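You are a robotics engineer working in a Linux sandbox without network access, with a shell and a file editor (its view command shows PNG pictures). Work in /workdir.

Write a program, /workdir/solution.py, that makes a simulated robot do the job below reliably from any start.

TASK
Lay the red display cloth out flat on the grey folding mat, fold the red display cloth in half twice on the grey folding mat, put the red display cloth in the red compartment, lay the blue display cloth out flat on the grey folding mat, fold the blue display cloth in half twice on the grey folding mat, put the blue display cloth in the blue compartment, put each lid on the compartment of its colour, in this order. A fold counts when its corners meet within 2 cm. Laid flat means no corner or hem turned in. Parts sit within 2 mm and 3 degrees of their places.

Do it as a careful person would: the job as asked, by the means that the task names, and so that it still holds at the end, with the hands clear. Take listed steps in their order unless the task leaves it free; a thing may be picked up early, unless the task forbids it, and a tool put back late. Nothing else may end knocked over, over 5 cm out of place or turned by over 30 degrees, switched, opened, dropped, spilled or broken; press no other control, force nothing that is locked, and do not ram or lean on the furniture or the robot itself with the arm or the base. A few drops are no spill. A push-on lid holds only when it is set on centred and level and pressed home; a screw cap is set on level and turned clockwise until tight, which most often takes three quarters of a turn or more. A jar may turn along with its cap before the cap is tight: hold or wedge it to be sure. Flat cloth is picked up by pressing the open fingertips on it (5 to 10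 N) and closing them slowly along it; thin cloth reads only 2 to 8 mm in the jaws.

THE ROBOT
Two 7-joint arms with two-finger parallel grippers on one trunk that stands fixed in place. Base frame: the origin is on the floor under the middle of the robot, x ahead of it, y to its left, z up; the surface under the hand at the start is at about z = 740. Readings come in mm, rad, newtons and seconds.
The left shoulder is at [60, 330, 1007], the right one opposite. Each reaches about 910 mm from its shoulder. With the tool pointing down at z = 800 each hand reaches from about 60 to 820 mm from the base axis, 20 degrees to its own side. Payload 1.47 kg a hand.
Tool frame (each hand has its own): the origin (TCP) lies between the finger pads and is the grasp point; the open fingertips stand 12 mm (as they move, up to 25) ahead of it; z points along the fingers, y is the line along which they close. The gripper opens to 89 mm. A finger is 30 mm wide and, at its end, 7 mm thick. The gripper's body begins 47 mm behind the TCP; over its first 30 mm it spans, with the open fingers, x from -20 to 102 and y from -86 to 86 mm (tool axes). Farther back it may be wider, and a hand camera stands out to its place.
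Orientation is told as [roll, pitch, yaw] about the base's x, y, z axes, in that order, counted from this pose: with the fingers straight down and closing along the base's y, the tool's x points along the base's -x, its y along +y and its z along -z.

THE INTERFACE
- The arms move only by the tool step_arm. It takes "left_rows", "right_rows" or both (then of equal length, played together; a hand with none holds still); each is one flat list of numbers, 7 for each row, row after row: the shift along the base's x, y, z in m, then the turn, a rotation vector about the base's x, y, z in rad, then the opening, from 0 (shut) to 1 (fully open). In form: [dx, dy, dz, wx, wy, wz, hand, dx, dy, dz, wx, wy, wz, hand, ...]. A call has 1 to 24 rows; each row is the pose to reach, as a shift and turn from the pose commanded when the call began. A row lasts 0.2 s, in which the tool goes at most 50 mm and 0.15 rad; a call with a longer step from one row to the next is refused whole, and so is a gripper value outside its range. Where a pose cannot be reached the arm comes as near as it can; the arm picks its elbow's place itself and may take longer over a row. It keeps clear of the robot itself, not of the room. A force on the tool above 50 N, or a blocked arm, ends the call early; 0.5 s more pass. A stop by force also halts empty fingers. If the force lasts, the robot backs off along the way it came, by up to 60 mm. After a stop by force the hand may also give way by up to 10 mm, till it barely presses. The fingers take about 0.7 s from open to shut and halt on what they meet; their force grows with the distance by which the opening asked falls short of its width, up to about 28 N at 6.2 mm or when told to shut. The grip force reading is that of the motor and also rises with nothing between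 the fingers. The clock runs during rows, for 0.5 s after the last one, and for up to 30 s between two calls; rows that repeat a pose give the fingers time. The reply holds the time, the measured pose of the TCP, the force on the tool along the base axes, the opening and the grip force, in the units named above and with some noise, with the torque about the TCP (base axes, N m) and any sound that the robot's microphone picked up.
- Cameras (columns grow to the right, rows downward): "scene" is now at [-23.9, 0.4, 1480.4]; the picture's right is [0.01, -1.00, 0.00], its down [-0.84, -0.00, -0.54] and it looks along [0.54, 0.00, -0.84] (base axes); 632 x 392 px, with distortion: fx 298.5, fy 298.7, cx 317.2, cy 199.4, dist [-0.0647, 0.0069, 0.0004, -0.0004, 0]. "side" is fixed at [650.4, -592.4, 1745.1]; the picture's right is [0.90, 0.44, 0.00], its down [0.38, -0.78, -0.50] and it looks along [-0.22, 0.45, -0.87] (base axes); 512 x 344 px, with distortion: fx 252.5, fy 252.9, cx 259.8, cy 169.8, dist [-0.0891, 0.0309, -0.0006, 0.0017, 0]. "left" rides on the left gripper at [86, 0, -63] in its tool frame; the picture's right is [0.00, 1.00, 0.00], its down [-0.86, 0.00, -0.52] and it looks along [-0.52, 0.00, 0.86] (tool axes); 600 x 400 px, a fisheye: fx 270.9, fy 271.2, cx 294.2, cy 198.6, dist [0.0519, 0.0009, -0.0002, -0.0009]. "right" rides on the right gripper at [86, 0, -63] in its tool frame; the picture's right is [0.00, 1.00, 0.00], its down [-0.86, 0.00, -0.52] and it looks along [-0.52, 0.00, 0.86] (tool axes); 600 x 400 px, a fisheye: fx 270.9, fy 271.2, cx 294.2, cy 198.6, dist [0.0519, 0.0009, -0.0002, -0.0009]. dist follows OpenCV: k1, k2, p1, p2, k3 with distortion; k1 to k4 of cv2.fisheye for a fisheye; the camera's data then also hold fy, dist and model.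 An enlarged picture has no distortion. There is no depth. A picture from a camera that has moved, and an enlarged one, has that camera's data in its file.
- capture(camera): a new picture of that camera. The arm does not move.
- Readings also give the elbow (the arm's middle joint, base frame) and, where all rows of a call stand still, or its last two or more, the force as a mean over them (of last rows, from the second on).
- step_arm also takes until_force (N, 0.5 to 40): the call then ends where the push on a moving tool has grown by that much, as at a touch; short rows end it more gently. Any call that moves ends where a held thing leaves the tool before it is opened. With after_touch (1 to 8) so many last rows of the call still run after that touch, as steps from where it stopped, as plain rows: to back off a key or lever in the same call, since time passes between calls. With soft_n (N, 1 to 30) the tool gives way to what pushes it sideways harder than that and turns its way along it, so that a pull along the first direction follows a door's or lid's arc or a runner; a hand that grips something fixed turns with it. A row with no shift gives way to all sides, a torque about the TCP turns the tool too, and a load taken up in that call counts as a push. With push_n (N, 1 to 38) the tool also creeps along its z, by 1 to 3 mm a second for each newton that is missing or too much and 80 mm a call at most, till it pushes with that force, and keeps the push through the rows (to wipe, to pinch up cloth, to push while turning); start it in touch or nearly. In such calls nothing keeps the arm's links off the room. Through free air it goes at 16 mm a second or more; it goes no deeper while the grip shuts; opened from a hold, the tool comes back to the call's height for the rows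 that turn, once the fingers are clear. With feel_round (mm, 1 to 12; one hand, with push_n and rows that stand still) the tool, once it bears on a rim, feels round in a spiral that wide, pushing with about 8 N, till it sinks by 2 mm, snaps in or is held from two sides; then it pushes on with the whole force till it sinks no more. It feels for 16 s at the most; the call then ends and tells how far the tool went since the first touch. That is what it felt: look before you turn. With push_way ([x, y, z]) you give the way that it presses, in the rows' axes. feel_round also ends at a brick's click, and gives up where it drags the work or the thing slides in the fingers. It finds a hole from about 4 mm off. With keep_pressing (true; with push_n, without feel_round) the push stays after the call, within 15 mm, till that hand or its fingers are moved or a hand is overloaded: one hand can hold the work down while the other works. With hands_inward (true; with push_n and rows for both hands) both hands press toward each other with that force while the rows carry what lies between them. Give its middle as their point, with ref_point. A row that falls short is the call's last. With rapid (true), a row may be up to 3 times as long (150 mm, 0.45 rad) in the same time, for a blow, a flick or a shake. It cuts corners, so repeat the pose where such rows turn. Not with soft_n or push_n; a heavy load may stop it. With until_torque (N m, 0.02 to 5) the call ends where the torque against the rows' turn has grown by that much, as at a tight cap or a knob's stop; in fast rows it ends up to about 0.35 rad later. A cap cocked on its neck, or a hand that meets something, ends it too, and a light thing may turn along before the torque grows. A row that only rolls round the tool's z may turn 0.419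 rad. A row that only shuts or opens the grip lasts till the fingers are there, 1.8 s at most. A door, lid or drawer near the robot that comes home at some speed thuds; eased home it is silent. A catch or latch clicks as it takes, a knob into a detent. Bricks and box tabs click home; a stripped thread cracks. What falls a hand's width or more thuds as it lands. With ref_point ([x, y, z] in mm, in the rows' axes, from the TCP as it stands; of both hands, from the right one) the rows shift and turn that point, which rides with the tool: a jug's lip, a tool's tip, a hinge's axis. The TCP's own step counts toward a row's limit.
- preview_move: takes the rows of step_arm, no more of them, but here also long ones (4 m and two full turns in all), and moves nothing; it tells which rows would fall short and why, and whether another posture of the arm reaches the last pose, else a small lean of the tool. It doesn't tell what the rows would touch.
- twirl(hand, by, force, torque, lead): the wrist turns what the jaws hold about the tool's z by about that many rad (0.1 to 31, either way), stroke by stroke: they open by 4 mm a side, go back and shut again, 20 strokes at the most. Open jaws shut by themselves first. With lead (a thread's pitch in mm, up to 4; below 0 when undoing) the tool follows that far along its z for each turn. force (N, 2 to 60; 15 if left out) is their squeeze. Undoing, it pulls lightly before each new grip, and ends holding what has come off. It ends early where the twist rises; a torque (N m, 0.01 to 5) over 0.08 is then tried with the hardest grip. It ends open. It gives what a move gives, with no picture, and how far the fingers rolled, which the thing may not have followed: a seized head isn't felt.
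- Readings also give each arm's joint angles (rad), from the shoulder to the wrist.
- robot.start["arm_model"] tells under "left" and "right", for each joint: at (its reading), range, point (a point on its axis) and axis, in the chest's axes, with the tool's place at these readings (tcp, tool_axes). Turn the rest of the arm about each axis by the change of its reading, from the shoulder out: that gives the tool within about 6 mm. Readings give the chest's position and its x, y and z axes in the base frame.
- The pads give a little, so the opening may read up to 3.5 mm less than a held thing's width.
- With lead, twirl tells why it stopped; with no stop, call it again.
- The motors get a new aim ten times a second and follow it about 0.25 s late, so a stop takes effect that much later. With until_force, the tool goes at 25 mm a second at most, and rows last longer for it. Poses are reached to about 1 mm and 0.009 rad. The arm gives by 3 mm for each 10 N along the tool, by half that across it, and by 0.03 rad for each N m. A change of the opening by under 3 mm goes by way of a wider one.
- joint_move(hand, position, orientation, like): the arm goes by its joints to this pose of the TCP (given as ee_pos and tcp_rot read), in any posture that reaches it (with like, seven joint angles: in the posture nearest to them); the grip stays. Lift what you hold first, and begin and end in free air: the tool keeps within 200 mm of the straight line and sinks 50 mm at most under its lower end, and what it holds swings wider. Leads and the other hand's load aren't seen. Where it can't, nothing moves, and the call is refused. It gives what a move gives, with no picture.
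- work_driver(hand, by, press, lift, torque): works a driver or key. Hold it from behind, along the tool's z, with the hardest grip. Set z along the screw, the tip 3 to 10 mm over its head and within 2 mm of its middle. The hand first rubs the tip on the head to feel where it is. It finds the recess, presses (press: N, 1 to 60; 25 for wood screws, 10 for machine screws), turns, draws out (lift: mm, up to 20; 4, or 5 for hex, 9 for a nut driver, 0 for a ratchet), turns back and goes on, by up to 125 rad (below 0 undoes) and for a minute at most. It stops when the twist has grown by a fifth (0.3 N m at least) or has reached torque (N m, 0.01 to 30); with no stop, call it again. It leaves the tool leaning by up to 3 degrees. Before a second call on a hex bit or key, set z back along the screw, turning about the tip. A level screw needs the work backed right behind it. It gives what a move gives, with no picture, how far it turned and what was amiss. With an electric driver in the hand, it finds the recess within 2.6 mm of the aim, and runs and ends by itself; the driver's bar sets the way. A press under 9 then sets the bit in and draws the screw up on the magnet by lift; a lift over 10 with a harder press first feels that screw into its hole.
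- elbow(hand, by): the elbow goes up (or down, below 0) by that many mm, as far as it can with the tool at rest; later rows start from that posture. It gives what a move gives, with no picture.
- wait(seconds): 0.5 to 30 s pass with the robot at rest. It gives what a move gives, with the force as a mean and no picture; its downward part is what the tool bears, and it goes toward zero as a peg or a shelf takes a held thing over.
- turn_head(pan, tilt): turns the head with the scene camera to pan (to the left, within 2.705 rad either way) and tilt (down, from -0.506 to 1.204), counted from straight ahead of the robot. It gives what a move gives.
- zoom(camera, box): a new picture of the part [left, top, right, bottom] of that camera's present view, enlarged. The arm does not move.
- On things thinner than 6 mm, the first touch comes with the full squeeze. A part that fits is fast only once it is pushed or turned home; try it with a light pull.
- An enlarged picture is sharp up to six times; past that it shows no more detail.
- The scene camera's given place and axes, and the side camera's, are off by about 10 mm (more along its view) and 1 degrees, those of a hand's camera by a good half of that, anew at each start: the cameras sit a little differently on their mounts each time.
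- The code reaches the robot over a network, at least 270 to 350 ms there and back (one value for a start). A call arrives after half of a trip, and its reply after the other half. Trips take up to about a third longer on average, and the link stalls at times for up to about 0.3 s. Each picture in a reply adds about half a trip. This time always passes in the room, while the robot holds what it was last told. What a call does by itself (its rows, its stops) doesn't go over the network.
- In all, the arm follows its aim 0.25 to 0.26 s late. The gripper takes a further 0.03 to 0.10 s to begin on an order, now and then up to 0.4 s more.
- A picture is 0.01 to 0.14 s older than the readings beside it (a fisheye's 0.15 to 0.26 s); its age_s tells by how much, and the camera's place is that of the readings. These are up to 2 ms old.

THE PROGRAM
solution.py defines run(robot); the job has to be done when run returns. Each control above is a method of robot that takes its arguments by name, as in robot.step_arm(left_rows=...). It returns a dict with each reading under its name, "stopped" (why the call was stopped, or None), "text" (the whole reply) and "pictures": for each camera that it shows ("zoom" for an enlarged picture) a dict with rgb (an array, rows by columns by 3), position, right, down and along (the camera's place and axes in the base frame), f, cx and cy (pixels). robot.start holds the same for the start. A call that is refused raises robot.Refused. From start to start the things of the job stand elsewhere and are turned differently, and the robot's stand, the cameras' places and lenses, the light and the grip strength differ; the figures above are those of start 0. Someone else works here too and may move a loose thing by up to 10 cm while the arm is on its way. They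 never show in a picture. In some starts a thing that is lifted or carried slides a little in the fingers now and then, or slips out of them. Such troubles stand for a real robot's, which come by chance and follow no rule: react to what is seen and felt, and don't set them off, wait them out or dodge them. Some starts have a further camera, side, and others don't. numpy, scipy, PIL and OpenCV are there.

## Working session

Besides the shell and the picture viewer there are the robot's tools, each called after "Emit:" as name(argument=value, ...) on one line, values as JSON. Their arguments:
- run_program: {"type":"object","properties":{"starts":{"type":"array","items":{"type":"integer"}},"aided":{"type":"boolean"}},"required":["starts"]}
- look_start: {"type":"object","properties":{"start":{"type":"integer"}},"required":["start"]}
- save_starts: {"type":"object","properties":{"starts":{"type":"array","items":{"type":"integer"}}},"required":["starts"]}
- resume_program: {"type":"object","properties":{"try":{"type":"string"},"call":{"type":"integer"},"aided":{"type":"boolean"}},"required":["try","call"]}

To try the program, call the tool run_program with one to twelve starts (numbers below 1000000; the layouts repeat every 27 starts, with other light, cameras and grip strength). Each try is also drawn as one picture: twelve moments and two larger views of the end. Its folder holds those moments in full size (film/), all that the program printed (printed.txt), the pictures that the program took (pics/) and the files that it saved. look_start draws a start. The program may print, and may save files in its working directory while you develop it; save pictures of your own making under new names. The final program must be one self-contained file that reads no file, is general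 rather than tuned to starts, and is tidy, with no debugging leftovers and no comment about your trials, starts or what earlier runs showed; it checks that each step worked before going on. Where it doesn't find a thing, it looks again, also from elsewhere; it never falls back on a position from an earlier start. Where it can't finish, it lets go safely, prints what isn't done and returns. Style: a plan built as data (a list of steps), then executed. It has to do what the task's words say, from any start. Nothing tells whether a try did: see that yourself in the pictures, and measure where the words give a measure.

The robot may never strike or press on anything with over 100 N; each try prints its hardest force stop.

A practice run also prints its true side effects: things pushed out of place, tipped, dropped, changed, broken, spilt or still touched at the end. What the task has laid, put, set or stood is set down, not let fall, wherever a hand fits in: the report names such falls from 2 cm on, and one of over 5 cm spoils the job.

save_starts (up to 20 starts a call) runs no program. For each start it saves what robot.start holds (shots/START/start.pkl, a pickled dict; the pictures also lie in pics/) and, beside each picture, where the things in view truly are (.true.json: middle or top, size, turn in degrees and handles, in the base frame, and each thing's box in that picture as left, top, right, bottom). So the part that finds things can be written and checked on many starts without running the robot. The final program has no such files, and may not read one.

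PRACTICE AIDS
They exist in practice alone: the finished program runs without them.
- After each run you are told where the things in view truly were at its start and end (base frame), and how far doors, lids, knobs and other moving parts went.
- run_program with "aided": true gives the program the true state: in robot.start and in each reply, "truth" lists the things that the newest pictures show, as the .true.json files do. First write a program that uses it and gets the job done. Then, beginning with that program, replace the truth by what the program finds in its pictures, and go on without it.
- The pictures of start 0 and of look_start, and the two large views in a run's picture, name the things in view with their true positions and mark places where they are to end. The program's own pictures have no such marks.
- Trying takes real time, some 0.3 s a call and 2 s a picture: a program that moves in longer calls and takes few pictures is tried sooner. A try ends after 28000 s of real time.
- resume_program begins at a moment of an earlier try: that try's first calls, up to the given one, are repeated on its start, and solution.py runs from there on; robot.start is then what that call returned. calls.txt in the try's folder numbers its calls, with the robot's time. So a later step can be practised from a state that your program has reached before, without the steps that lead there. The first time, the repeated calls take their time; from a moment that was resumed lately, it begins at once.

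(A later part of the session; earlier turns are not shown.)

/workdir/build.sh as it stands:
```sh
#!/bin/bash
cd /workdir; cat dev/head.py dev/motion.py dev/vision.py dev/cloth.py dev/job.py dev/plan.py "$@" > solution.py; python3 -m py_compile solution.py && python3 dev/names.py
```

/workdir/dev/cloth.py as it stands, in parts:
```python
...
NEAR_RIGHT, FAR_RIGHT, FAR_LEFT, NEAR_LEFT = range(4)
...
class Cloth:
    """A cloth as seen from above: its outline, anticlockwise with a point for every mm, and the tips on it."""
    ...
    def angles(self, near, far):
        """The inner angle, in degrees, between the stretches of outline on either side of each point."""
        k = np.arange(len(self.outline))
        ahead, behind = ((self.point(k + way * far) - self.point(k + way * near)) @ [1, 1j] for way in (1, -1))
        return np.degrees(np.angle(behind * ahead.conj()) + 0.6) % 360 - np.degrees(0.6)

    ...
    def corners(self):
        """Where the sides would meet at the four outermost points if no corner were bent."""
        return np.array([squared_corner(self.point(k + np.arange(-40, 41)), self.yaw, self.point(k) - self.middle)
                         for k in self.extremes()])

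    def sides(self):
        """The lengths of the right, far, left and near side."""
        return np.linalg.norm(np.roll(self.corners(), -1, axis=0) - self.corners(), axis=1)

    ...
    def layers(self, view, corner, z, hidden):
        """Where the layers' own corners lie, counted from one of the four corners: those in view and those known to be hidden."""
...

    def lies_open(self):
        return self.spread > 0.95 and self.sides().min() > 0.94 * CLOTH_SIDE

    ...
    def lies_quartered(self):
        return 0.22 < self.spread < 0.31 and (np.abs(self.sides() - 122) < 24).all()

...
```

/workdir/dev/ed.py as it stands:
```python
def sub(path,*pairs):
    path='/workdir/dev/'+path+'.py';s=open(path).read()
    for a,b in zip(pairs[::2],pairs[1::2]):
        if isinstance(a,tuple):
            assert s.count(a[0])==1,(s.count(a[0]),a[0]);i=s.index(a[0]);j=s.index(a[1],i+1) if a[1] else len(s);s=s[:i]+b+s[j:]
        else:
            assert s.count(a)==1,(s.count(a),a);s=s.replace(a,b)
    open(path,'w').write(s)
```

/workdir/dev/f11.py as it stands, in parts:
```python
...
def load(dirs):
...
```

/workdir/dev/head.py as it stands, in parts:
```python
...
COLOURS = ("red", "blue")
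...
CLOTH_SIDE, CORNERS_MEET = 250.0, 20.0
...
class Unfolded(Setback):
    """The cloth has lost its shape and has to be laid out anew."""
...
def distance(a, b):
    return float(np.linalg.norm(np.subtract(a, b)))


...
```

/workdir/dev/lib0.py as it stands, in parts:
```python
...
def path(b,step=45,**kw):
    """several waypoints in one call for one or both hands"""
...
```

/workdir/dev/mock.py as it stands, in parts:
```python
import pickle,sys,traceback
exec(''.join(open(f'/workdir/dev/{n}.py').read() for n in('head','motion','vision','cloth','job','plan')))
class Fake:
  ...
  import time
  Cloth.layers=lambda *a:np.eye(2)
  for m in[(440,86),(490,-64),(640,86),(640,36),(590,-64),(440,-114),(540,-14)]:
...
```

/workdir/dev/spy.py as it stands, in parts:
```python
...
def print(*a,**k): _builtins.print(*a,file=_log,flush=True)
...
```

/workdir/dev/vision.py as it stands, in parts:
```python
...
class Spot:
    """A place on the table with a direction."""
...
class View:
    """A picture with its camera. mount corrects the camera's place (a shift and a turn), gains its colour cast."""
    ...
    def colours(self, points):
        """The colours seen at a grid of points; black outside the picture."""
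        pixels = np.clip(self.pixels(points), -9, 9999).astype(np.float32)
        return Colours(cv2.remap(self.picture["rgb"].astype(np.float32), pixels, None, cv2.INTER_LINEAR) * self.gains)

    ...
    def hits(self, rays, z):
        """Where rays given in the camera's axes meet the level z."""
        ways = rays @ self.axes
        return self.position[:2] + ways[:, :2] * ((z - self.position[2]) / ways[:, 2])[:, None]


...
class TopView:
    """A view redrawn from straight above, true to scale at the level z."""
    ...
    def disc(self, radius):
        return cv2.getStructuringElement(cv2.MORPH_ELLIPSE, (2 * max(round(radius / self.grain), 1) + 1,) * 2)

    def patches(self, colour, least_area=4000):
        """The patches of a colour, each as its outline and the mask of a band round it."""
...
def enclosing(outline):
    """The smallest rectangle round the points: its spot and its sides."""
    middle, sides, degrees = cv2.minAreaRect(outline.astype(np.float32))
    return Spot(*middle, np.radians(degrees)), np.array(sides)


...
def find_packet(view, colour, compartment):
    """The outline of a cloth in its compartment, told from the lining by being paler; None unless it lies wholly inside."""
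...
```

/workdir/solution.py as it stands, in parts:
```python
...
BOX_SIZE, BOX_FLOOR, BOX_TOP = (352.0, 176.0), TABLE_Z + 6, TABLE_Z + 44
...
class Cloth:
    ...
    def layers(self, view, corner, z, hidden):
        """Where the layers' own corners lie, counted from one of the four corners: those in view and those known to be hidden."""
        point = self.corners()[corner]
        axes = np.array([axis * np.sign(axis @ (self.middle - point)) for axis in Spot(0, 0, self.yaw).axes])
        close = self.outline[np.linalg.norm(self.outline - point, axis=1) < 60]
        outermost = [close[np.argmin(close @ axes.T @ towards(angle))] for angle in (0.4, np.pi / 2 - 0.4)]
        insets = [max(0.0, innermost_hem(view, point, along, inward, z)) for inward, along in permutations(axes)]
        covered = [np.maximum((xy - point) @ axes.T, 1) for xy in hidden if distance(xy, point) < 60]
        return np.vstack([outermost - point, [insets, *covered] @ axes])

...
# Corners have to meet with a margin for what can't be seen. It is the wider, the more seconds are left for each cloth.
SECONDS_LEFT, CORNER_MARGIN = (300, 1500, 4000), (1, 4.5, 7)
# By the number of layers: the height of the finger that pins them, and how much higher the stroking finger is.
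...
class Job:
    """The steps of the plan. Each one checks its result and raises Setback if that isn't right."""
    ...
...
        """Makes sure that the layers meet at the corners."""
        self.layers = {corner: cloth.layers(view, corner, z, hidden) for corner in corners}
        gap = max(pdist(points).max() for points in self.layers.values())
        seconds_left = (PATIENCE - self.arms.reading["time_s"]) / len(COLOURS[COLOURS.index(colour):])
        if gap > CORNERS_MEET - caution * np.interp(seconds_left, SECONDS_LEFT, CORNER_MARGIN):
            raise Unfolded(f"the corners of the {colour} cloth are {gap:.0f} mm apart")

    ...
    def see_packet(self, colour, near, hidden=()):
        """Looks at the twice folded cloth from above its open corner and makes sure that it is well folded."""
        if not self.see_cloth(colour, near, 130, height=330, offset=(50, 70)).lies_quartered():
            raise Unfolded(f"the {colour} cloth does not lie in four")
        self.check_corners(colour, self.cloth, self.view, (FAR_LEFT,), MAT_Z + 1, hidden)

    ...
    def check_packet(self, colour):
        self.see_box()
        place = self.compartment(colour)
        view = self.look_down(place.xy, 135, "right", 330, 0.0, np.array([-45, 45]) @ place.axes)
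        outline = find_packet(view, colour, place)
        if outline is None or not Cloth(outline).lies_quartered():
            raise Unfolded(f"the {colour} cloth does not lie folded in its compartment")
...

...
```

View /tmp/s.png

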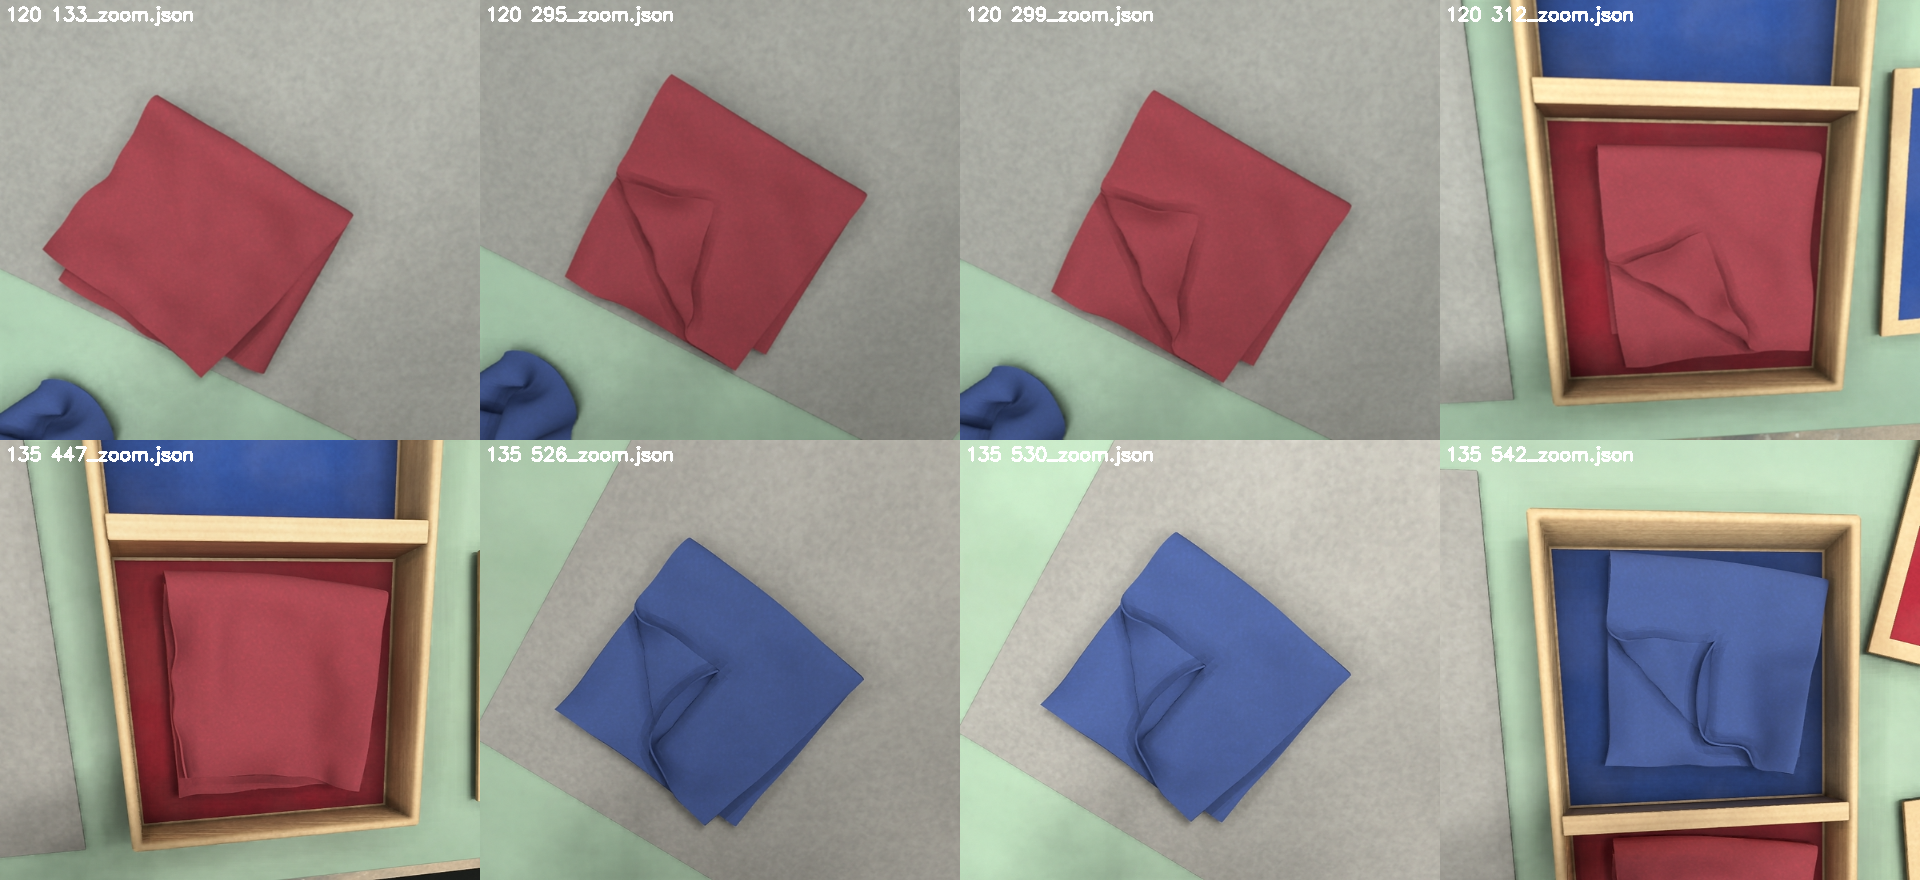

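```bash
cd /workdir; cat > /tmp/e.py <<'EOF'
import sys; sys.path.insert(0,'/workdir/dev')
from ed import sub
sub('cloth', '''    def lies_open(self):
''', '''    def creased(self, view, z):
        """The area, in square mm, of sharp lines well inside the outline, such as the hems of a corner that is turned back."""
        top = TopView(view, self.middle, 0.6 * CLOTH_SIDE, z, 1)
        light = np.log(top.colours.rgb.sum(axis=-1) + 9)
        fine = cv2.GaussianBlur(light, (0, 0), 1.2) - cv2.GaussianBlur(light, (0, 0), 3)
        covered = cv2.fillPoly(np.zeros(light.shape, np.uint8), [(self.outline - top.xy[0, 0]).round().astype(np.int32)], 1)
        return np.count_nonzero(np.abs(fine[cv2.erode(covered, top.disc(26)) > 0]) > SHARP)

    def lies_open(self):
''')
EOF
python3 /tmp/e.py; cat > /tmp/b.py <<'EOF'
import json,pickle,os,time
exec(''.join(open(f'/workdir/dev/{n}.py').read() for n in('head','motion','vision','cloth')))
out=pickle.load(open('/tmp/looks.pkl','rb'));R=[];t0=time.time()
for d,L in out.items():
    for j,g,p in L:
        if time.time()-t0>50: break
        c={k:np.array(v) for k,v in json.load(open(j)).items()};im=cv2.imread(j[:-5]+'.png');c['rgb']=im[...,::-1].copy();v=View(c)
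        top=TopView(v,g,200,744,2);best=None
        for col in COLOURS:
            for o,band in top.patches(col):
                dd=distance(o.mean(0),p[:2]-(50,70));wood=top.colours.wood[band].mean()
                if wood>.3: dd=distance(o.mean(0),p[:2]-(-45,45))
                if best is None or dd<best[0]: best=(dd,col,o,wood)
        mid=v.hits(np.array([[*((np.array(im.shape[1::-1])/2-v.centre)/v.focal),1]]),744)[0]
        top=TopView(v,mid,130,744,1)
        opts=[(distance(o.mean(0),mid),col,o,top.colours.wood[band].mean()) for col in COLOURS for o,band in top.patches(col)]
        if not opts: continue
        _,col,o,wood=min(opts,key=lambda a:a[0]);z=743
        if wood>.25: o=find_packet(v,col,Spot(*mid,0));z=750
        if o is None: continue
        cl=Cloth(o)
        if not cl.lies_quartered(): continue
        s=[]
        for SHARP in(.012,.018,.025): s.append(cl.creased(v,z))
        R.append((s,j,z))
R.sort(key=lambda r:-r[0][1]);print(len(R),sum(r[2]==750 for r in R),time.time()-t0)
for s,j,z in R[:26]: print(s,j[5:],z)
print(np.percentile([r[0] for r in R],[50,75,90,95],axis=0))
ims=[]
for s,j,z in R[:24]:
    im=cv2.resize(cv2.imread(j[:-5]+'.png'),(320,290));cv2.putText(im,j[14:17]+' '+os.path.basename(j)[:4]+str(s),(5,20),0,.6,(255,255,255),2);ims.append(im)
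cv2.imwrite('/tmp/s.png',np.vstack([np.hstack(ims[k:k+6]) for k in range(0,24,6)]))
EOF
timeout 70 python3 /tmp/b.py
```

```text
104 25 18.253830194473267
[np.int64(1583), np.int64(1162), np.int64(808)] 065_start120/pics/295_zoom.json 743
[np.int64(1569), np.int64(1139), np.int64(782)] 065_start120/pics/299_zoom.json 743
[np.int64(1271), np.int64(626), np.int64(317)] 064_start84/pics/468_zoom.json 743
[np.int64(1221), np.int64(600), np.int64(283)] 064_start84/pics/472_zoom.json 743
[np.int64(1024), np.int64(573), np.int64(367)] 064_start82/pics/351_zoom.json 743
[np.int64(971), np.int64(518), np.int64(317)] 063_start57/pics/180_zoom.json 743
[np.int64(854), np.int64(483), np.int64(266)] 063_start70/pics/159_zoom.json 743
[np.int64(862), np.int64(467), np.int64(277)] 063_start70/pics/155_zoom.json 743
[np.int64(929), np.int64(411), np.int64(227)] 065_start120/pics/575_zoom.json 750
[np.int64(592), np.int64(250), np.int64(97)] 065_start125/pics/520_zoom.json 743
[np.int64(503), np.int64(219), np.int64(101)] 063_start64/pics/440_zoom.json 743
[np.int64(582), np.int64(196), np.int64(37)] 064_start84/pics/282_zoom.json 743
[np.int64(240), np.int64(137), np.int64(40)] 063_start63/pics/378_zoom.json 750
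[np.int64(226), np.int64(86), np.int64(23)] 063_start57/pics/393_zoom.json 750
[np.int64(199), np.int64(76), np.int64(28)] 065_start145/pics/220_zoom.json 743
[np.int64(219), np.int64(76), np.int64(12)] 063_start72/pics/392_zoom.json 750
[np.int64(189), np.int64(70), np.int64(7)] 063_start57/pics/376_zoom.json 743
[np.int64(181), np.int64(69), np.int64(45)] 065_start120/pics/784_zoom.json 750
[np.int64(166), np.int64(68), np.int64(35)] 065_start145/pics/224_zoom.json 743
[np.int64(226), np.int64(66), np.int64(13)] 063_start57/pics/380_zoom.json 743
[np.int64(337), np.int64(52), np.int64(2)] 063_start69/pics/368_zoom.json 743
[np.int64(208), np.int64(52), np.int64(0)] 064_start86/pics/291_zoom.json 743
[np.int64(221), np.int64(38), np.int64(6)] 065_start140/pics/589_zoom.json 743
[np.int64(282), np.int64(32), np.int64(0)] 064_start86/pics/435_zoom.json 743
[np.int64(140), np.int64(31), np.int64(0)] 065_start120/pics/562_zoom.json 743
[np.int64(139), np.int64(30), np.int64(10)] 065_start125/pics/766_zoom.json 743
[[ 65.5    3.     0.  ]
 [183.    27.     0.  ]
 [558.3  212.1   81.4 ]
 [964.7  512.75 282.1 ]]
```

View /tmp/s.png

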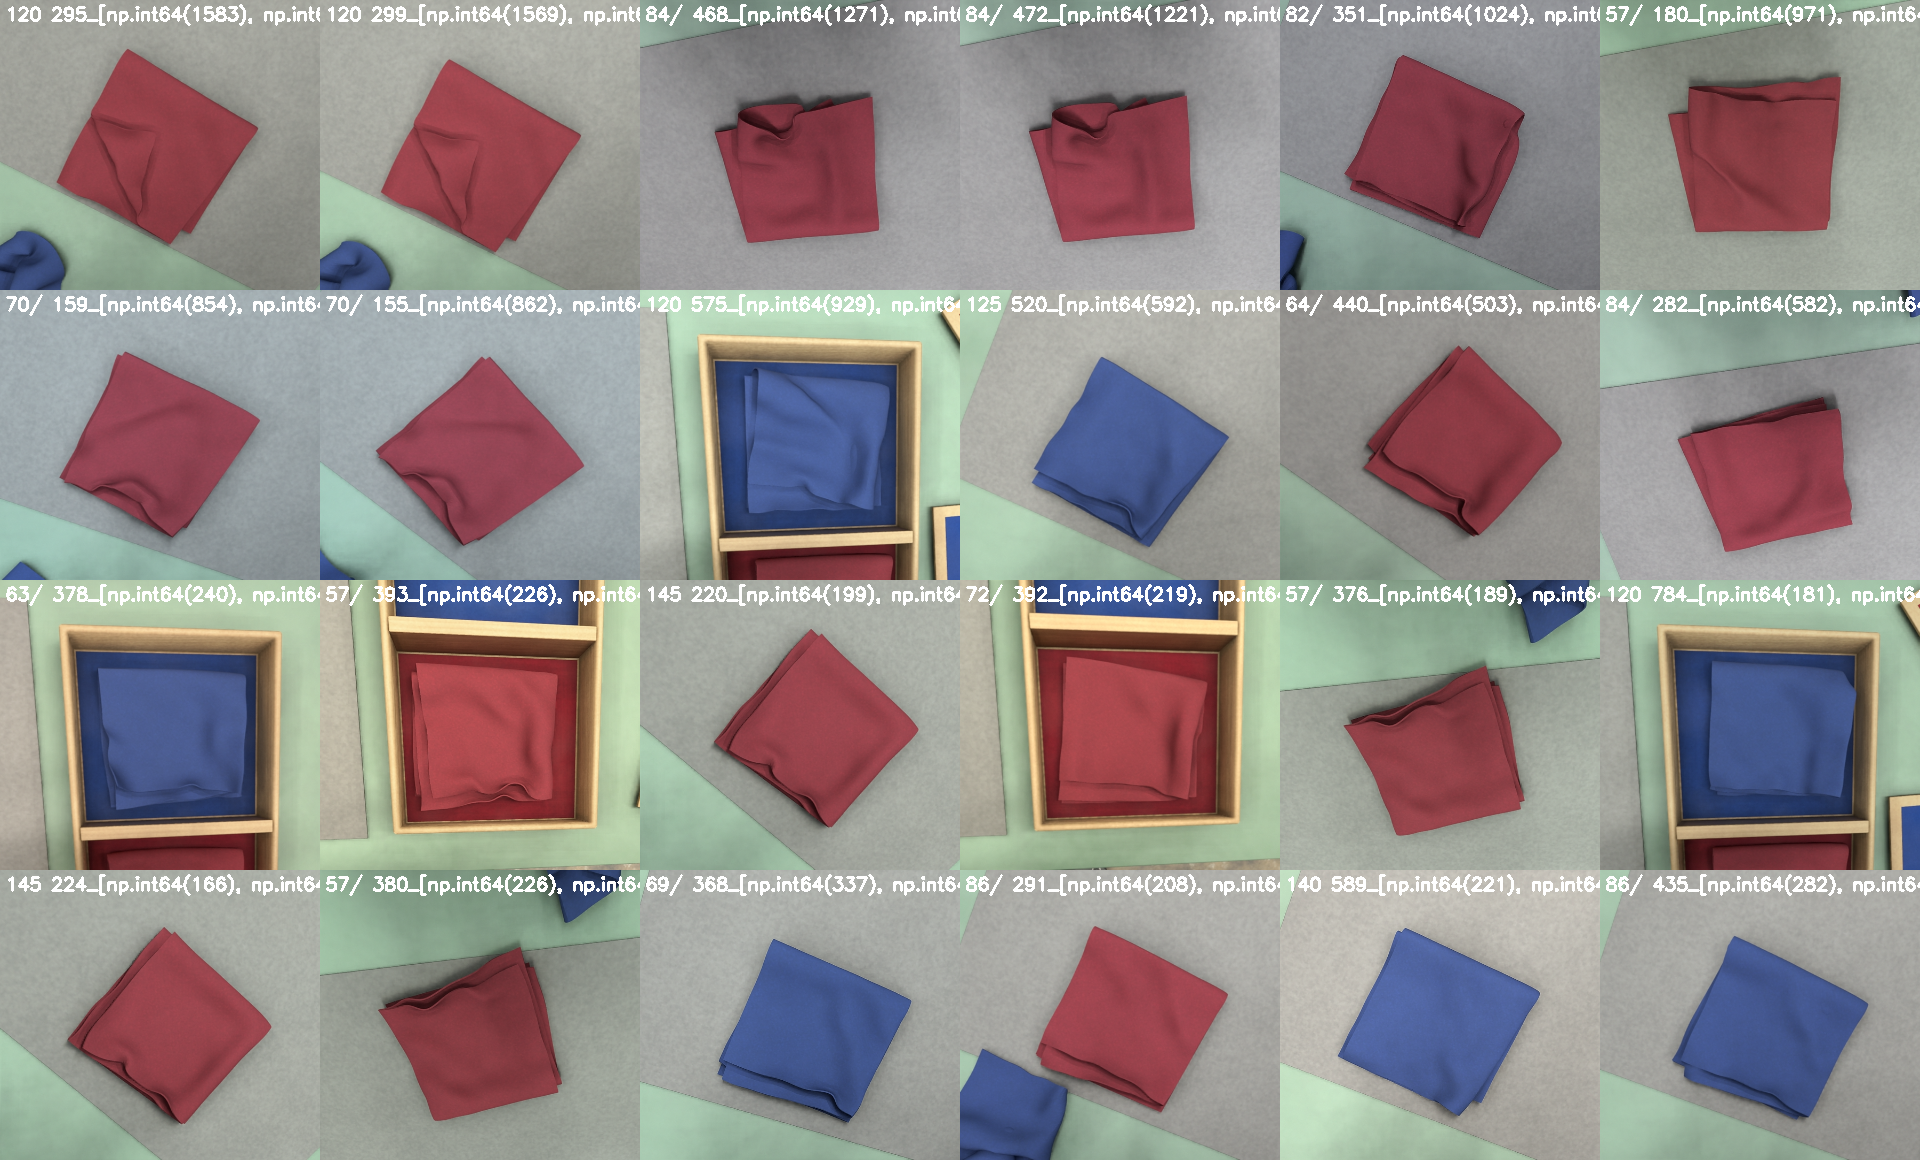

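```bash
cd /workdir; cat > /tmp/b.py <<'EOF'
import json,pickle,os,time
exec(''.join(open(f'/workdir/dev/{n}.py').read() for n in('head','motion','vision','cloth')))
out=pickle.load(open('/tmp/looks.pkl','rb'));R=[];t0=time.time();SHARP=.018;n=0
for d,L in out.items():
    gains=None
    for j,g,p in L:
        n+=1
        c={k:np.array(v) for k,v in json.load(open(j)).items()};im=cv2.imread(j[:-5]+'.png');c['rgb']=im[...,::-1].copy()
        if gains is None:
            P=c['rgb'][::4,::4].reshape(-1,3).astype(float);m=np.median(P[(P.max(1)-P.min(1))/(P.max(1)+1)<.13],axis=0);gains=(m.mean()/m).astype(np.float32)
        v=View(c,gains=gains)
        mid=v.hits(np.array([[*((np.array(im.shape[1::-1])/2-v.centre)/v.focal),1]]),744)[0]
        top=TopView(v,mid,130,744,1)
        opts=[(distance(o.mean(0),mid),col,o) for col in COLOURS for o,band in top.patches(col)]
        if not opts: continue
        _,col,o=min(opts,key=lambda a:a[0]);z=743
        if mid[1]<-150: o=find_packet(v,col,Spot(*enclosing(o)[0].xy,0));z=750
        if o is None: continue
        cl=Cloth(o)
        if not cl.lies_quartered(): continue
        R.append((int(cl.creased(v,z)),j,z,col,round(pdist(cl.layers(v,NEAR_LEFT if z==750 else FAR_LEFT,z,())).max()),cl.sides().round().astype(int).tolist(),round(cl.spread,3)))
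print(n,len(R),sum(r[2]==750 for r in R),time.time()-t0)
last={}
for k,r in enumerate(R):
    if r[2]==750 and '065_' in r[1]: last[r[1][5:17],r[3]]=k
for key,k in last.items(): print(key,*[(r[0],r[4]) for r in R[k-2:k+1]],R[k-1][5:],R[k][5:])
S=sorted(R,key=lambda r:-r[0])
for r in S[:34]: print(r[0],r[1][5:],r[2],r[4])
print(np.percentile([r[0] for r in R],[50,75,80,85,90]))
ims=[]
for key in[('065_start105','blue'),('065_start145','red'),('065_start145','blue')]:
    k=last.get(key)
    if k: ims.append(np.vstack([cv2.putText(cv2.resize(cv2.imread(r[1][:-5]+'.png'),(560,510)),r[1][14:17]+' '+os.path.basename(r[1])[:4],(5,20),0,.6,(255,255,255),2) for r in R[k-1:k+1]]))
cv2.imwrite('/tmp/s.png',np.hstack(ims))
EOF
timeout 90 python3 /tmp/b.py
```

```text
266 252 62 19.849546909332275
('065_start100', 'red') (0, 8) (0, 9) (1, 9) ([128, 129, 135, 127], 0.26) ([136, 128, 132, 119], 0.247)
('065_start100', 'blue') (0, 11) (0, 10) (0, 9) ([127, 127, 129, 125], 0.253) ([122, 125, 127, 123], 0.233)
('065_start105', 'red') (0, 12) (3, 12) (35, 12) ([134, 131, 134, 131], 0.274) ([130, 136, 131, 131], 0.265)
('065_start105', 'blue') (0, 2) (0, 4) (142, 5) ([135, 138, 131, 137], 0.285) ([136, 134, 138, 117], 0.263)
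('065_start110', 'red') (0, 15) (0, 15) (439, 15) ([134, 136, 141, 132], 0.282) ([129, 132, 136, 125], 0.256)
('065_start110', 'blue') (0, 3) (0, 2) (0, 3) ([134, 134, 138, 134], 0.283) ([132, 133, 134, 126], 0.265)
('065_start115', 'red') (0, 14) (0, 8) (3, 12) ([136, 129, 139, 130], 0.279) ([129, 134, 132, 129], 0.263)
('065_start115', 'blue') (0, 4) (0, 4) (0, 8) ([133, 131, 132, 131], 0.273) ([130, 132, 133, 128], 0.264)
('065_start120', 'red') (1167, 4) (1137, 3) (1074, 5) ([132, 138, 131, 135], 0.277) ([132, 131, 138, 129], 0.268)
('065_start120', 'blue') (16, 2) (12, 2) (101, 12) ([129, 126, 125, 127], 0.25) ([125, 128, 127, 124], 0.246)
('065_start125', 'red') (0, 7) (0, 8) (0, 10) ([137, 137, 143, 137], 0.298) ([134, 134, 136, 129], 0.267)
('065_start125', 'blue') (3, 3) (3, 3) (36, 9) ([136, 133, 137, 134], 0.287) ([132, 134, 135, 132], 0.275)
('065_start130', 'red') (12, 6) (0, 7) (125, 4) ([130, 131, 132, 130], 0.266) ([125, 134, 127, 133], 0.243)
('065_start130', 'blue') (6, 13) (0, 12) (0, 13) ([133, 133, 136, 130], 0.273) ([126, 131, 134, 128], 0.261)
('065_start135', 'red') (4, 10) (2, 10) (2, 11) ([132, 135, 134, 132], 0.276) ([134, 132, 136, 122], 0.261)
('065_start135', 'blue') (1402, 3) (1408, 3) (1297, 3) ([132, 132, 135, 133], 0.272) ([131, 130, 134, 121], 0.256)
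('065_start140', 'red') (1, 4) (0, 4) (1, 7) ([130, 134, 133, 131], 0.271) ([128, 130, 129, 122], 0.252)
('065_start140', 'blue') (0, 5) (0, 6) (0, 10) ([130, 132, 130, 128], 0.264) ([124, 131, 131, 125], 0.246)
('065_start145', 'red') (0, 5) (0, 6) (3, 8) ([134, 135, 135, 135], 0.283) ([129, 129, 136, 124], 0.252)
('065_start145', 'blue') (0, 8) (0, 8) (0, 10) ([133, 139, 133, 134], 0.283) ([129, 128, 130, 130], 0.256)
1510 063_start65/pics/111_zoom.json 743 22
1408 065_start135/pics/530_zoom.json 743 3
1402 065_start135/pics/526_zoom.json 743 3
1297 065_start135/pics/542_zoom.json 750 3
1167 065_start120/pics/295_zoom.json 743 4
1137 065_start120/pics/299_zoom.json 743 3
1074 065_start120/pics/312_zoom.json 750 5
842 063_start69/pics/190_zoom.json 750 22
687 063_start75/pics/459_zoom.json 743 6
666 063_start75/pics/455_zoom.json 743 5
656 063_start75/pics/471_zoom.json 750 16
625 064_start84/pics/468_zoom.json 743 1
617 063_start67/pics/161_zoom.json 743 11
602 064_start84/pics/472_zoom.json 743 2
600 063_start67/pics/165_zoom.json 743 11
570 064_start82/pics/351_zoom.json 743 16
561 065_start145/pics/591_zoom.json 750 27
522 064_start78/pics/280_zoom.json 750 21
519 063_start57/pics/180_zoom.json 743 16
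488 063_start70/pics/159_zoom.json 743 4
487 063_start65/pics/323_zoom.json 750 34
473 063_start70/pics/155_zoom.json 743 5
458 065_start120/pics/575_zoom.json 750 27
439 065_start110/pics/1529_zoom.json 750 15
293 063_start67/pics/179_zoom.json 750 22
257 063_start67/pics/355_zoom.json 750 14
254 065_start130/pics/1143_zoom.json 743 19
251 065_start125/pics/520_zoom.json 743 15
244 063_start61/pics/413_zoom.json 743 22
226 063_start65/pics/310_zoom.json 743 20
223 064_start85/pics/431_zoom.json 743 14
219 063_start65/pics/305_zoom.json 743 20
218 063_start64/pics/440_zoom.json 743 23
209 063_start61/pics/552_zoom.json 743 12
[  3.   45.   96.2 152.7 256.7]
```

View /tmp/s.png

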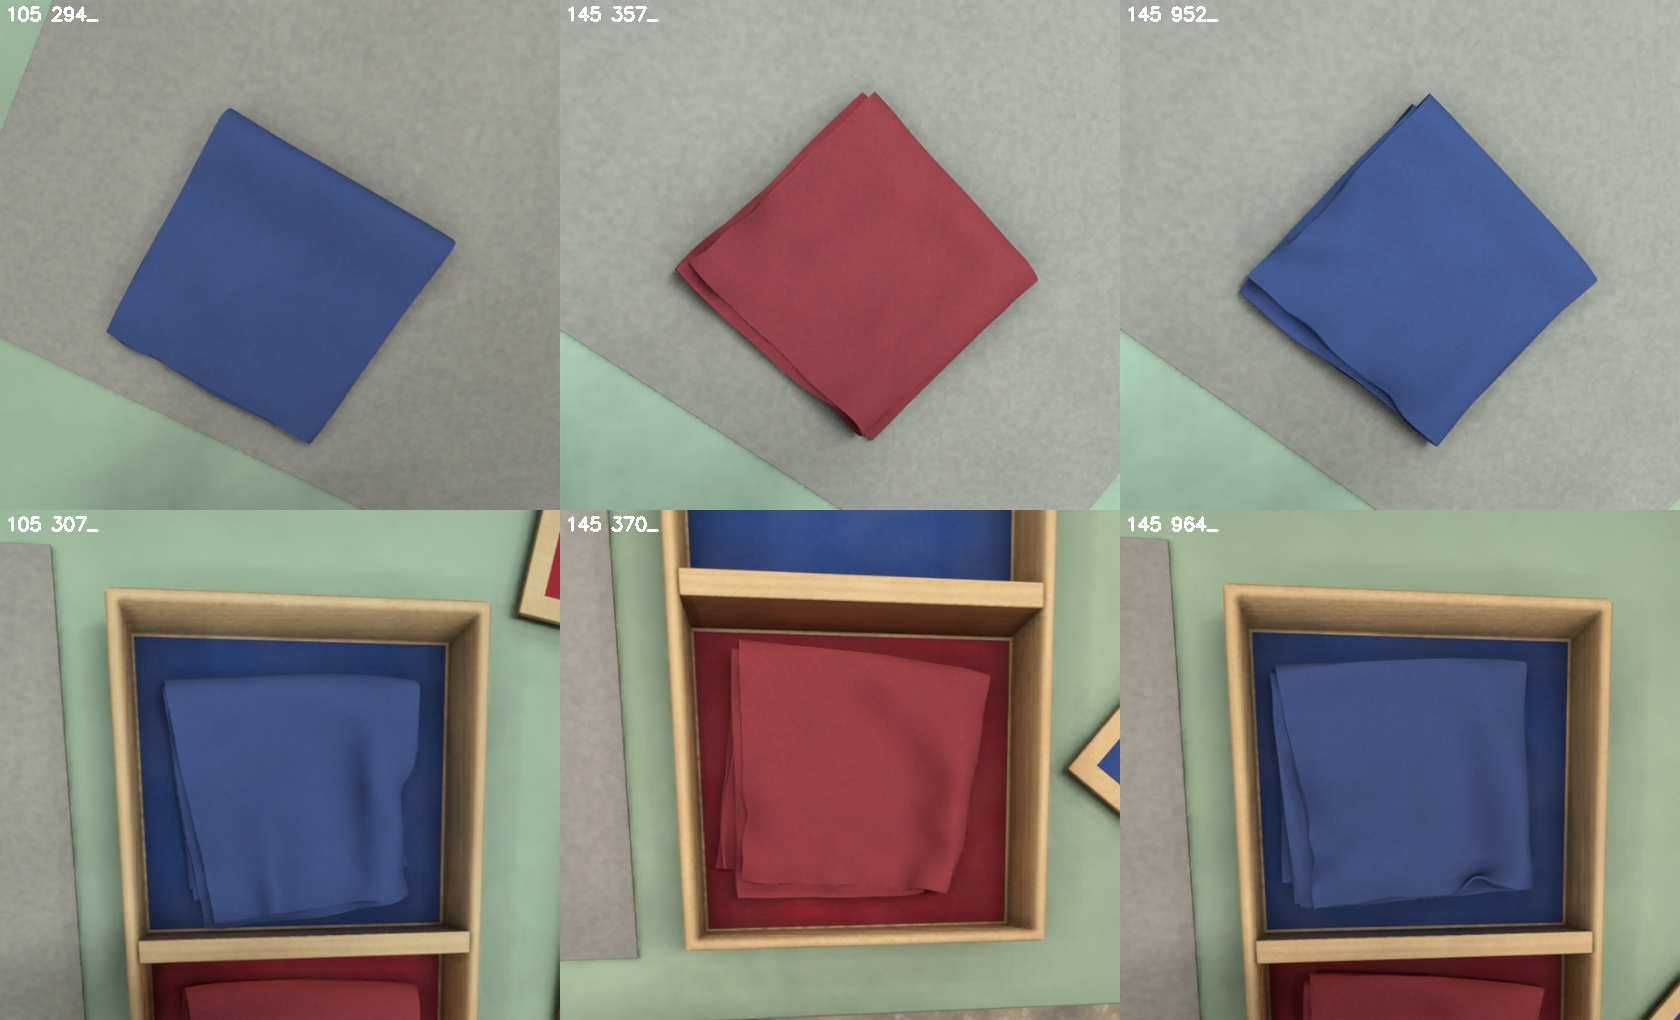

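```bash
cd /workdir; cat > /tmp/e.py <<'EOF'
import sys; sys.path.insert(0,'/workdir/dev')
from ed import sub
sub('cloth', 'CUT_CORNER = 7.0\n', 'CUT_CORNER, CREASE_CONTRAST, CREASED_AREA = 7.0, 0.018, 350\n', '> SHARP)', '> CREASE_CONTRAST)')
sub('job', '''        self.layers = {corner: cloth.layers(view, corner, z, hidden) for corner in corners}
''', '''        if cloth.lies_quartered() and cloth.creased(view, z) > CREASED_AREA:
            raise Unfolded(f"the top layer of the {colour} cloth is turned back or rumpled")
        self.layers = {corner: cloth.layers(view, corner, z, hidden) for corner in corners}
''')
sub('head', 'PATIENCE = 5000', 'PATIENCE = 10000')
EOF
python3 /tmp/e.py && ./build.sh; cat > /tmp/c.py <<'EOF'
src=open('/tmp/b.py').read().split("print(n,len(R)")[0].replace("round(cl.spread,3)))","round(cl.spread,3),o,cl.layers(v,NEAR_LEFT if z==750 else FAR_LEFT,z,())))")
exec(src);pickle.dump(R,open('/tmp/R.pkl','wb'))
EOF
timeout 60 python3 /tmp/c.py; cat > /tmp/d.py <<'EOF'
import pickle,os
exec(''.join(open(f'/workdir/dev/{n}.py').read() for n in('head','motion','vision','cloth')))
R=pickle.load(open('/tmp/R.pkl','rb'))
T={(100,'red'):[[271,-345,748],[280,-344,747],[279,-337,762],[271,-342,753]],(100,'blue'):[[446,-342,748],[449,-343,747],[452,-338,757],[446,-342,753]],
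(105,'red'):[[324,-230,749],[327,-238,764],[319,-239,754],[323,-235,750]],(105,'blue'):[[499,-240,750],[482,-245,747],[486,-250,756],[506,-238,750]],
(110,'red'):[[497,-125,750],[502,-125,751],[494,-121,760],[510,-128,766]],(110,'blue'):[[644,-128,762],[650,-136,747],[644,-137,750],[641,-130,748]],
(115,'red'):[[437,-237,756],[432,-241,757],[427,-243,749],[431,-243,747]],(115,'blue'):[[581,-248,747],[582,-246,751],[583,-254,758],[591,-240,747]],
(120,'red'):[[387,-244,747],[454,-301,753],[363,-252,750],[386,-250,750]],(120,'blue'):[[563,-242,754],[566,-243,766],[557,-248,750],[563,-248,752]],
(125,'red'):[[322,-243,748],[328,-239,747],[329,-236,759],[323,-239,755]],(125,'blue'):[[507,-228,747],[504,-239,758],[503,-229,752],[505,-229,750]],
(130,'red'):[[320,-246,762],[320,-248,759],[313,-243,758],[321,-233,747]],(130,'blue'):[[485,-247,755],[491,-246,758],[492,-245,760],[495,-241,747]],
(135,'red'):[[286,-140,747],[288,-139,756],[276,-139,758],[290,-143,768]],(135,'blue'):[[459,-138,759],[534,-206,764],[463,-141,750],[462,-142,755]],
(140,'red'):[[323,-291,751],[331,-288,751],[318,-293,763],[317,-293,762]],(140,'blue'):[[491,-284,761],[488,-294,756],[492,-291,755],[496,-279,755]],
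(145,'red'):[[474,-133,756],[485,-135,756],[491,-122,752],[490,-127,761]],(145,'blue'):[[644,-142,761],[645,-135,749],[646,-132,748],[659,-126,751]]}
def steps(r,th):
    cl=Cloth(r[7]);p=cl.corners()[NEAR_LEFT if r[2]==750 else FAR_LEFT];a=cl.angles(0,5)
    k=(a==minimum_filter1d(a,9,mode='wrap'))&(a<th)&(np.linalg.norm(cl.outline-p,axis=1)<40)
    return cl.outline[k]-p,a[k]
gap=lambda r,th:pdist(np.vstack([r[8],steps(r,th)[0]])).max()
last={}
for k,r in enumerate(R):
    if r[2]==750 and '065_' in r[1]: last[int(r[1][14:17]),r[3]]=k
TH=(0,140,150,157)
for key,k in last.items():
    t=np.array(T[key],float);P,a=steps(R[k],165)
    print(key,'true %.1f/%.1f'%(pdist(t[:,:2]).max(),pdist(t).max()),[round(gap(R[k],th)) for th in TH],np.c_[P,a].round().astype(int).tolist())
for z in(743,750):
    G=np.array([[gap(r,th) for th in TH] for r in R if r[2]==z and r[0]<350]);print(z,len(G),[(lim,(G<=lim).sum(0).tolist()) for lim in(11.6,13,14.6,17)])
EOF
timeout 40 python3 /tmp/d.py
```

```text
unused ['__init__']
(100, 'red') true 11.3/18.0 [9, 10, 10, 10] [[5, -1, 131], [0, -8, 137]]
(100, 'blue') true 7.2/11.6 [9, 9, 9, 9] [[6, -1, 131], [0, -7, 131]]
(105, 'red') true 10.3/17.3 [12, 12, 12, 12] [[12, -2, 116], [5, -10, 129], [-1, -33, 161]]
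(105, 'blue') true 25.0/25.2 [5, 5, 5, 20] [[19, 1, 150], [3, -6, 134], [2, -25, 161]]
(110, 'red') true 17.5/20.8 [15, 24, 24, 37] [[35, -16, 151], [24, -7, 125], [1, -1, 113]]
(110, 'blue') true 10.8/18.0 [3, 3, 3, 3] [[1, -2, 120]]
(115, 'red') true 11.7/13.6 [12, 12, 12, 12] [[9, -2, 140], [0, -10, 136]]
(115, 'blue') true 16.1/19.5 [8, 8, 8, 8] [[4, -3, 120], [4, -19, 159]]
(120, 'red') true 103.4/103.4 [5, 5, 27, 27] [[26, 0, 141], [1, -8, 120]]
(120, 'blue') true 10.3/19.0 [12, 12, 13, 13] [[7, -3, 131], [0, -11, 150]]
(125, 'red') true 9.9/14.8 [10, 10, 10, 11] [[39, -1, 164], [4, -2, 131], [0, -10, 151]]
(125, 'blue') true 11.4/15.8 [9, 9, 9, 9] [[2, -2, 117]]
(130, 'red') true 15.0/19.9 [4, 33, 33, 33] [[31, 0, 103], [1, -13, 111], [4, -32, 161]]
(130, 'blue') true 11.7/14.1 [13, 13, 14, 14] [[35, 2, 162], [13, 1, 150], [1, -6, 118]]
(135, 'red') true 14.6/21.6 [11, 11, 11, 11] [[8, -1, 141], [0, -2, 100]]
(135, 'blue') true 101.2/101.4 [3, 3, 3, 3] [[1, -1, 102]]
(140, 'red') true 14.9/18.5 [7, 15, 15, 15] [[15, -2, 112], [2, -8, 101]]
(140, 'blue') true 17.0/17.0 [10, 10, 30, 30] [[27, 3, 159], [5, -2, 147], [2, -6, 148], [3, -19, 151], [12, -29, 143]]
(145, 'red') true 20.2/20.6 [8, 36, 36, 36] [[34, -4, 112], [10, -9, 165], [0, -10, 109]]
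(145, 'blue') true 21.9/24.1 [10, 22, 22, 22] [[17, 1, 132], [3, -5, 128], [1, -20, 164]]
743 175 [(11.6, [98, 97, 93, 89]), (13, [111, 109, 105, 98]), (14.6, [123, 122, 117, 112]), (17, [145, 142, 138, 133])]
750 53 [(11.6, [26, 17, 14, 13]), (13, [34, 25, 21, 20]), (14.6, [36, 27, 23, 22]), (17, [43, 34, 30, 29])]
```

```bash
cd /workdir; cat > /tmp/e.py <<'EOF'
import sys,re; sys.path.insert(0,'/workdir/dev')
from ed import sub
sub('cloth', '''    def creased(self, view, z):
''', '''    def steps(self, corner):
        """The steps in the outline near a corner, where lower layers peep out from under the top one."""
        angles = self.angles(0, 5)
        bent = (angles == minimum_filter1d(angles, 9, mode="wrap")) & (angles < 157)
        return self.outline[bent & (np.linalg.norm(self.outline - self.corners()[corner], axis=1) < 40)]

    def creased(self, view, z):
''', 'those in view and those known to be hidden.', 'those in view and the given lower ones.')
sub('job', '''        if outline is None or not Cloth(outline).lies_quartered():
''', '''        packet = None if outline is None else Cloth(outline)
        if packet is None or not packet.lies_quartered():
''', 'self.check_corners(colour, Cloth(outline), view, (NEAR_LEFT,), BOX_FLOOR + 4, caution=1.2)',
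 'self.check_corners(colour, packet, view, (NEAR_LEFT,), BOX_FLOOR + 4, packet.steps(NEAR_LEFT))', '(1, 4.5, 7)', '(1, 4.5, 6)')
for n in('cloth','job'):
    p=f'/workdir/dev/{n}.py';s=open(p).read();open(p,'w').write(re.sub(r'\bhidden\b','lower',s))
EOF
python3 /tmp/e.py && ./build.sh; diff dev/solution_065.py solution.py; sed -i 's/  Cloth.layers=lambda \*a:np.eye(2)/  Cloth.layers=lambda *a:np.eye(2);Cloth.creased=lambda *a:0/' dev/mock.py; timeout 60 python3 dev/mock.py
cat > /tmp/f.py <<'EOF'
import pickle,json,types
exec(open('/workdir/solution.py').read())
R=pickle.load(open('/tmp/R.pkl','rb'));res={};cnt=Counter()
for r in R:
    j=r[1];c={k:np.array(v) for k,v in json.load(open(j)).items()};c['rgb']=cv2.imread(j[:-5]+'.png')[...,::-1].copy();v=View(c)
    job=Job.__new__(Job);job.arms=types.SimpleNamespace(reading={'time_s':800.});job.box=Spot(500,-300,0);job.view=v;job.cloth=Cloth(r[7])
    job.see_box=lambda:None;job.look_down=lambda *a:v;job.see_cloth=lambda *a,**k:job.cloth;find_packet=lambda *a:r[7]
    try: job.check_packet(r[3]) if r[2]==750 else job.see_packet(r[3],None);o='accepted'
    except Unfolded as e: o=str(e)
    cnt[r[2],o=='accepted']+=1
    if r[2]==750 and '065_' in j: res[j[14:17],r[3]]=o
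for k,o in res.items(): print(k,o)
print(cnt)
EOF
timeout 60 python3 /tmp/f.py; grep -c "left the tool" runs/065_*/printed.txt; grep -h "lid.*left the tool" runs/065_*/printed.txt | wc -l; grep -h "not in the fingers" runs/065_*/printed.txt | wc -l; grep -n "#" solution.py | cut -c1-150
```

```text
unused ['__init__']
28c28
< PATIENCE = 5000
---
> PATIENCE = 10000
709c709
< CUT_CORNER = 7.0
---
> CUT_CORNER, CREASE_CONTRAST, CREASED_AREA = 7.0, 0.018, 350
783,784c783,784
<     def layers(self, view, corner, z, hidden):
<         """Where the layers' own corners lie, counted from one of the four corners: those in view and those known to be hidden."""
---
>     def layers(self, view, corner, z, lower):
>         """Where the layers' own corners lie, counted from one of the four corners: those in view and the given lower ones."""
790c790
<         covered = [np.maximum((xy - point) @ axes.T, 1) for xy in hidden if distance(xy, point) < 60]
---
>         covered = [np.maximum((xy - point) @ axes.T, 1) for xy in lower if distance(xy, point) < 60]
792a793,806
>     def steps(self, corner):
>         """The steps in the outline near a corner, where lower layers peep out from under the top one."""
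>         angles = self.angles(0, 5)
>         bent = (angles == minimum_filter1d(angles, 9, mode="wrap")) & (angles < 157)
>         return self.outline[bent & (np.linalg.norm(self.outline - self.corners()[corner], axis=1) < 40)]
> 
>     def creased(self, view, z):
>         """The area, in square mm, of sharp lines well inside the outline, such as the hems of a corner that is turned back."""
>         top = TopView(view, self.middle, 0.6 * CLOTH_SIDE, z, 1)
>         light = np.log(top.colours.rgb.sum(axis=-1) + 9)
>         fine = cv2.GaussianBlur(light, (0, 0), 1.2) - cv2.GaussianBlur(light, (0, 0), 3)
>         covered = cv2.fillPoly(np.zeros(light.shape, np.uint8), [(self.outline - top.xy[0, 0]).round().astype(np.int32)], 1)
>         return np.count_nonzero(np.abs(fine[cv2.erode(covered, top.disc(26)) > 0]) > CREASE_CONTRAST)
> 
891c905
< SECONDS_LEFT, CORNER_MARGIN = (300, 1500, 4000), (1, 4.5, 7)
---
> SECONDS_LEFT, CORNER_MARGIN = (300, 1500, 4000), (1, 4.5, 6)
1413c1427
<     def check_corners(self, colour, cloth, view, corners, z, hidden=(), caution=1.0):
---
>     def check_corners(self, colour, cloth, view, corners, z, lower=(), caution=1.0):
1415c1429,1431
<         self.layers = {corner: cloth.layers(view, corner, z, hidden) for corner in corners}
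---
>         if cloth.lies_quartered() and cloth.creased(view, z) > CREASED_AREA:
>             raise Unfolded(f"the top layer of the {colour} cloth is turned back or rumpled")
>         self.layers = {corner: cloth.layers(view, corner, z, lower) for corner in corners}
1431c1447
<     def see_packet(self, colour, near, hidden=()):
---
>     def see_packet(self, colour, near, lower=()):
1435c1451
<         self.check_corners(colour, self.cloth, self.view, (FAR_LEFT,), MAT_Z + 1, hidden)
---
>         self.check_corners(colour, self.cloth, self.view, (FAR_LEFT,), MAT_Z + 1, lower)
1495c1511,1512
<         if outline is None or not Cloth(outline).lies_quartered():
---
>         packet = None if outline is None else Cloth(outline)
>         if packet is None or not packet.lies_quartered():
1497c1514
<         self.check_corners(colour, Cloth(outline), view, (NEAR_LEFT,), BOX_FLOOR + 4, caution=1.2)
---
>         self.check_corners(colour, packet, view, (NEAR_LEFT,), BOX_FLOOR + 4, packet.steps(NEAR_LEFT))
0.0s [600. -36.](440, 86) ok 1298
0.0s [ 605. -169.](490, -64) ok 1365
0.1s [469. -36.](640, 86) ok 1215
0.1s [719. -86.](640, 36) ok 1314
0.0s [ 669. -169.](590, -64) ok 1369
0.0s [ 600. -219.](440, -114) ok 1359
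0.0s [ 619. -119.](540, -14) ok 1360
('100', 'red') accepted
('100', 'blue') accepted
('105', 'red') accepted
('105', 'blue') the corners of the blue cloth are 19 mm apart
('110', 'red') the top layer of the red cloth is turned back or rumpled
('110', 'blue') accepted
('115', 'red') accepted
('115', 'blue') accepted
('120', 'red') the top layer of the red cloth is turned back or rumpled
('120', 'blue') accepted
('125', 'red') accepted
('125', 'blue') accepted
('130', 'red') the corners of the red cloth are 33 mm apart
('130', 'blue') accepted
('135', 'red') accepted
('135', 'blue') the top layer of the blue cloth is turned back or rumpled
('140', 'red') the corners of the red cloth are 15 mm apart
('140', 'blue') the corners of the blue cloth are 30 mm apart
('145', 'red') the corners of the red cloth are 36 mm apart
('145', 'blue') the corners of the blue cloth are 21 mm apart
Counter({(743, True): 117, (743, False): 73, (750, False): 41, (750, True): 21})
runs/065_start100/printed.txt:0
runs/065_start105/printed.txt:0
runs/065_start110/printed.txt:3
runs/065_start115/printed.txt:1
runs/065_start120/printed.txt:0
runs/065_start125/printed.txt:0
runs/065_start130/printed.txt:0
runs/065_start135/printed.txt:0
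runs/065_start140/printed.txt:0
runs/065_start145/printed.txt:2
4
26
18:# The things of the job
27:# After so many seconds, work on a cloth that went wrong is no longer done over.
30:# The robot
77:# ---------------------------------------------------------------- moving
319:# ---------------------------------------------------------------- seeing
696:# ---------------------------------------------------------------- reading a cloth's shape
698:# A pinch begins with one finger depth mm in from the grip's point and the other margin mm out from it, the first one
699:# higher by tilt. They meet at the outer finger (meet 0), which draws the top layer along, or at the inner one (meet 1).
700:# The fingertips press hard, or else stay at the height skim, where they take nothing but the top one of several layers.
899:# ---------------------------------------------------------------- the steps
904:# Corners have to meet with a margin for what can't be seen. It is the wider, the more seconds are left for each cloth.
906:# By the number of layers: the height of the finger that pins them, and how much higher the stroking finger is.
908:# A fold goes through legs of stations, each a share of the way and a height, with a look at its aim between the legs.
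909:# It ends with the hand leaning ahead by lean and the fingertips at height over the mat. lead, ahead and to the left,
910:# makes up for what the hem falls short when it is let go.
916:# How far the second fold draws the layers that it covers, ahead and to the left.
918:# The folded cloth's way into the box: how far short of its place the hand is, and how high over the box's floor.
935:    # Finding things
1055:    # Handling cloth
1225:    # Laying out flat
1376:    # Folding
1472:    # Putting away
1546:    # Lids
1634:# ---------------------------------------------------------------- the plan
1636:# back tells how many steps to go back when the cloth has come unfolded.
```

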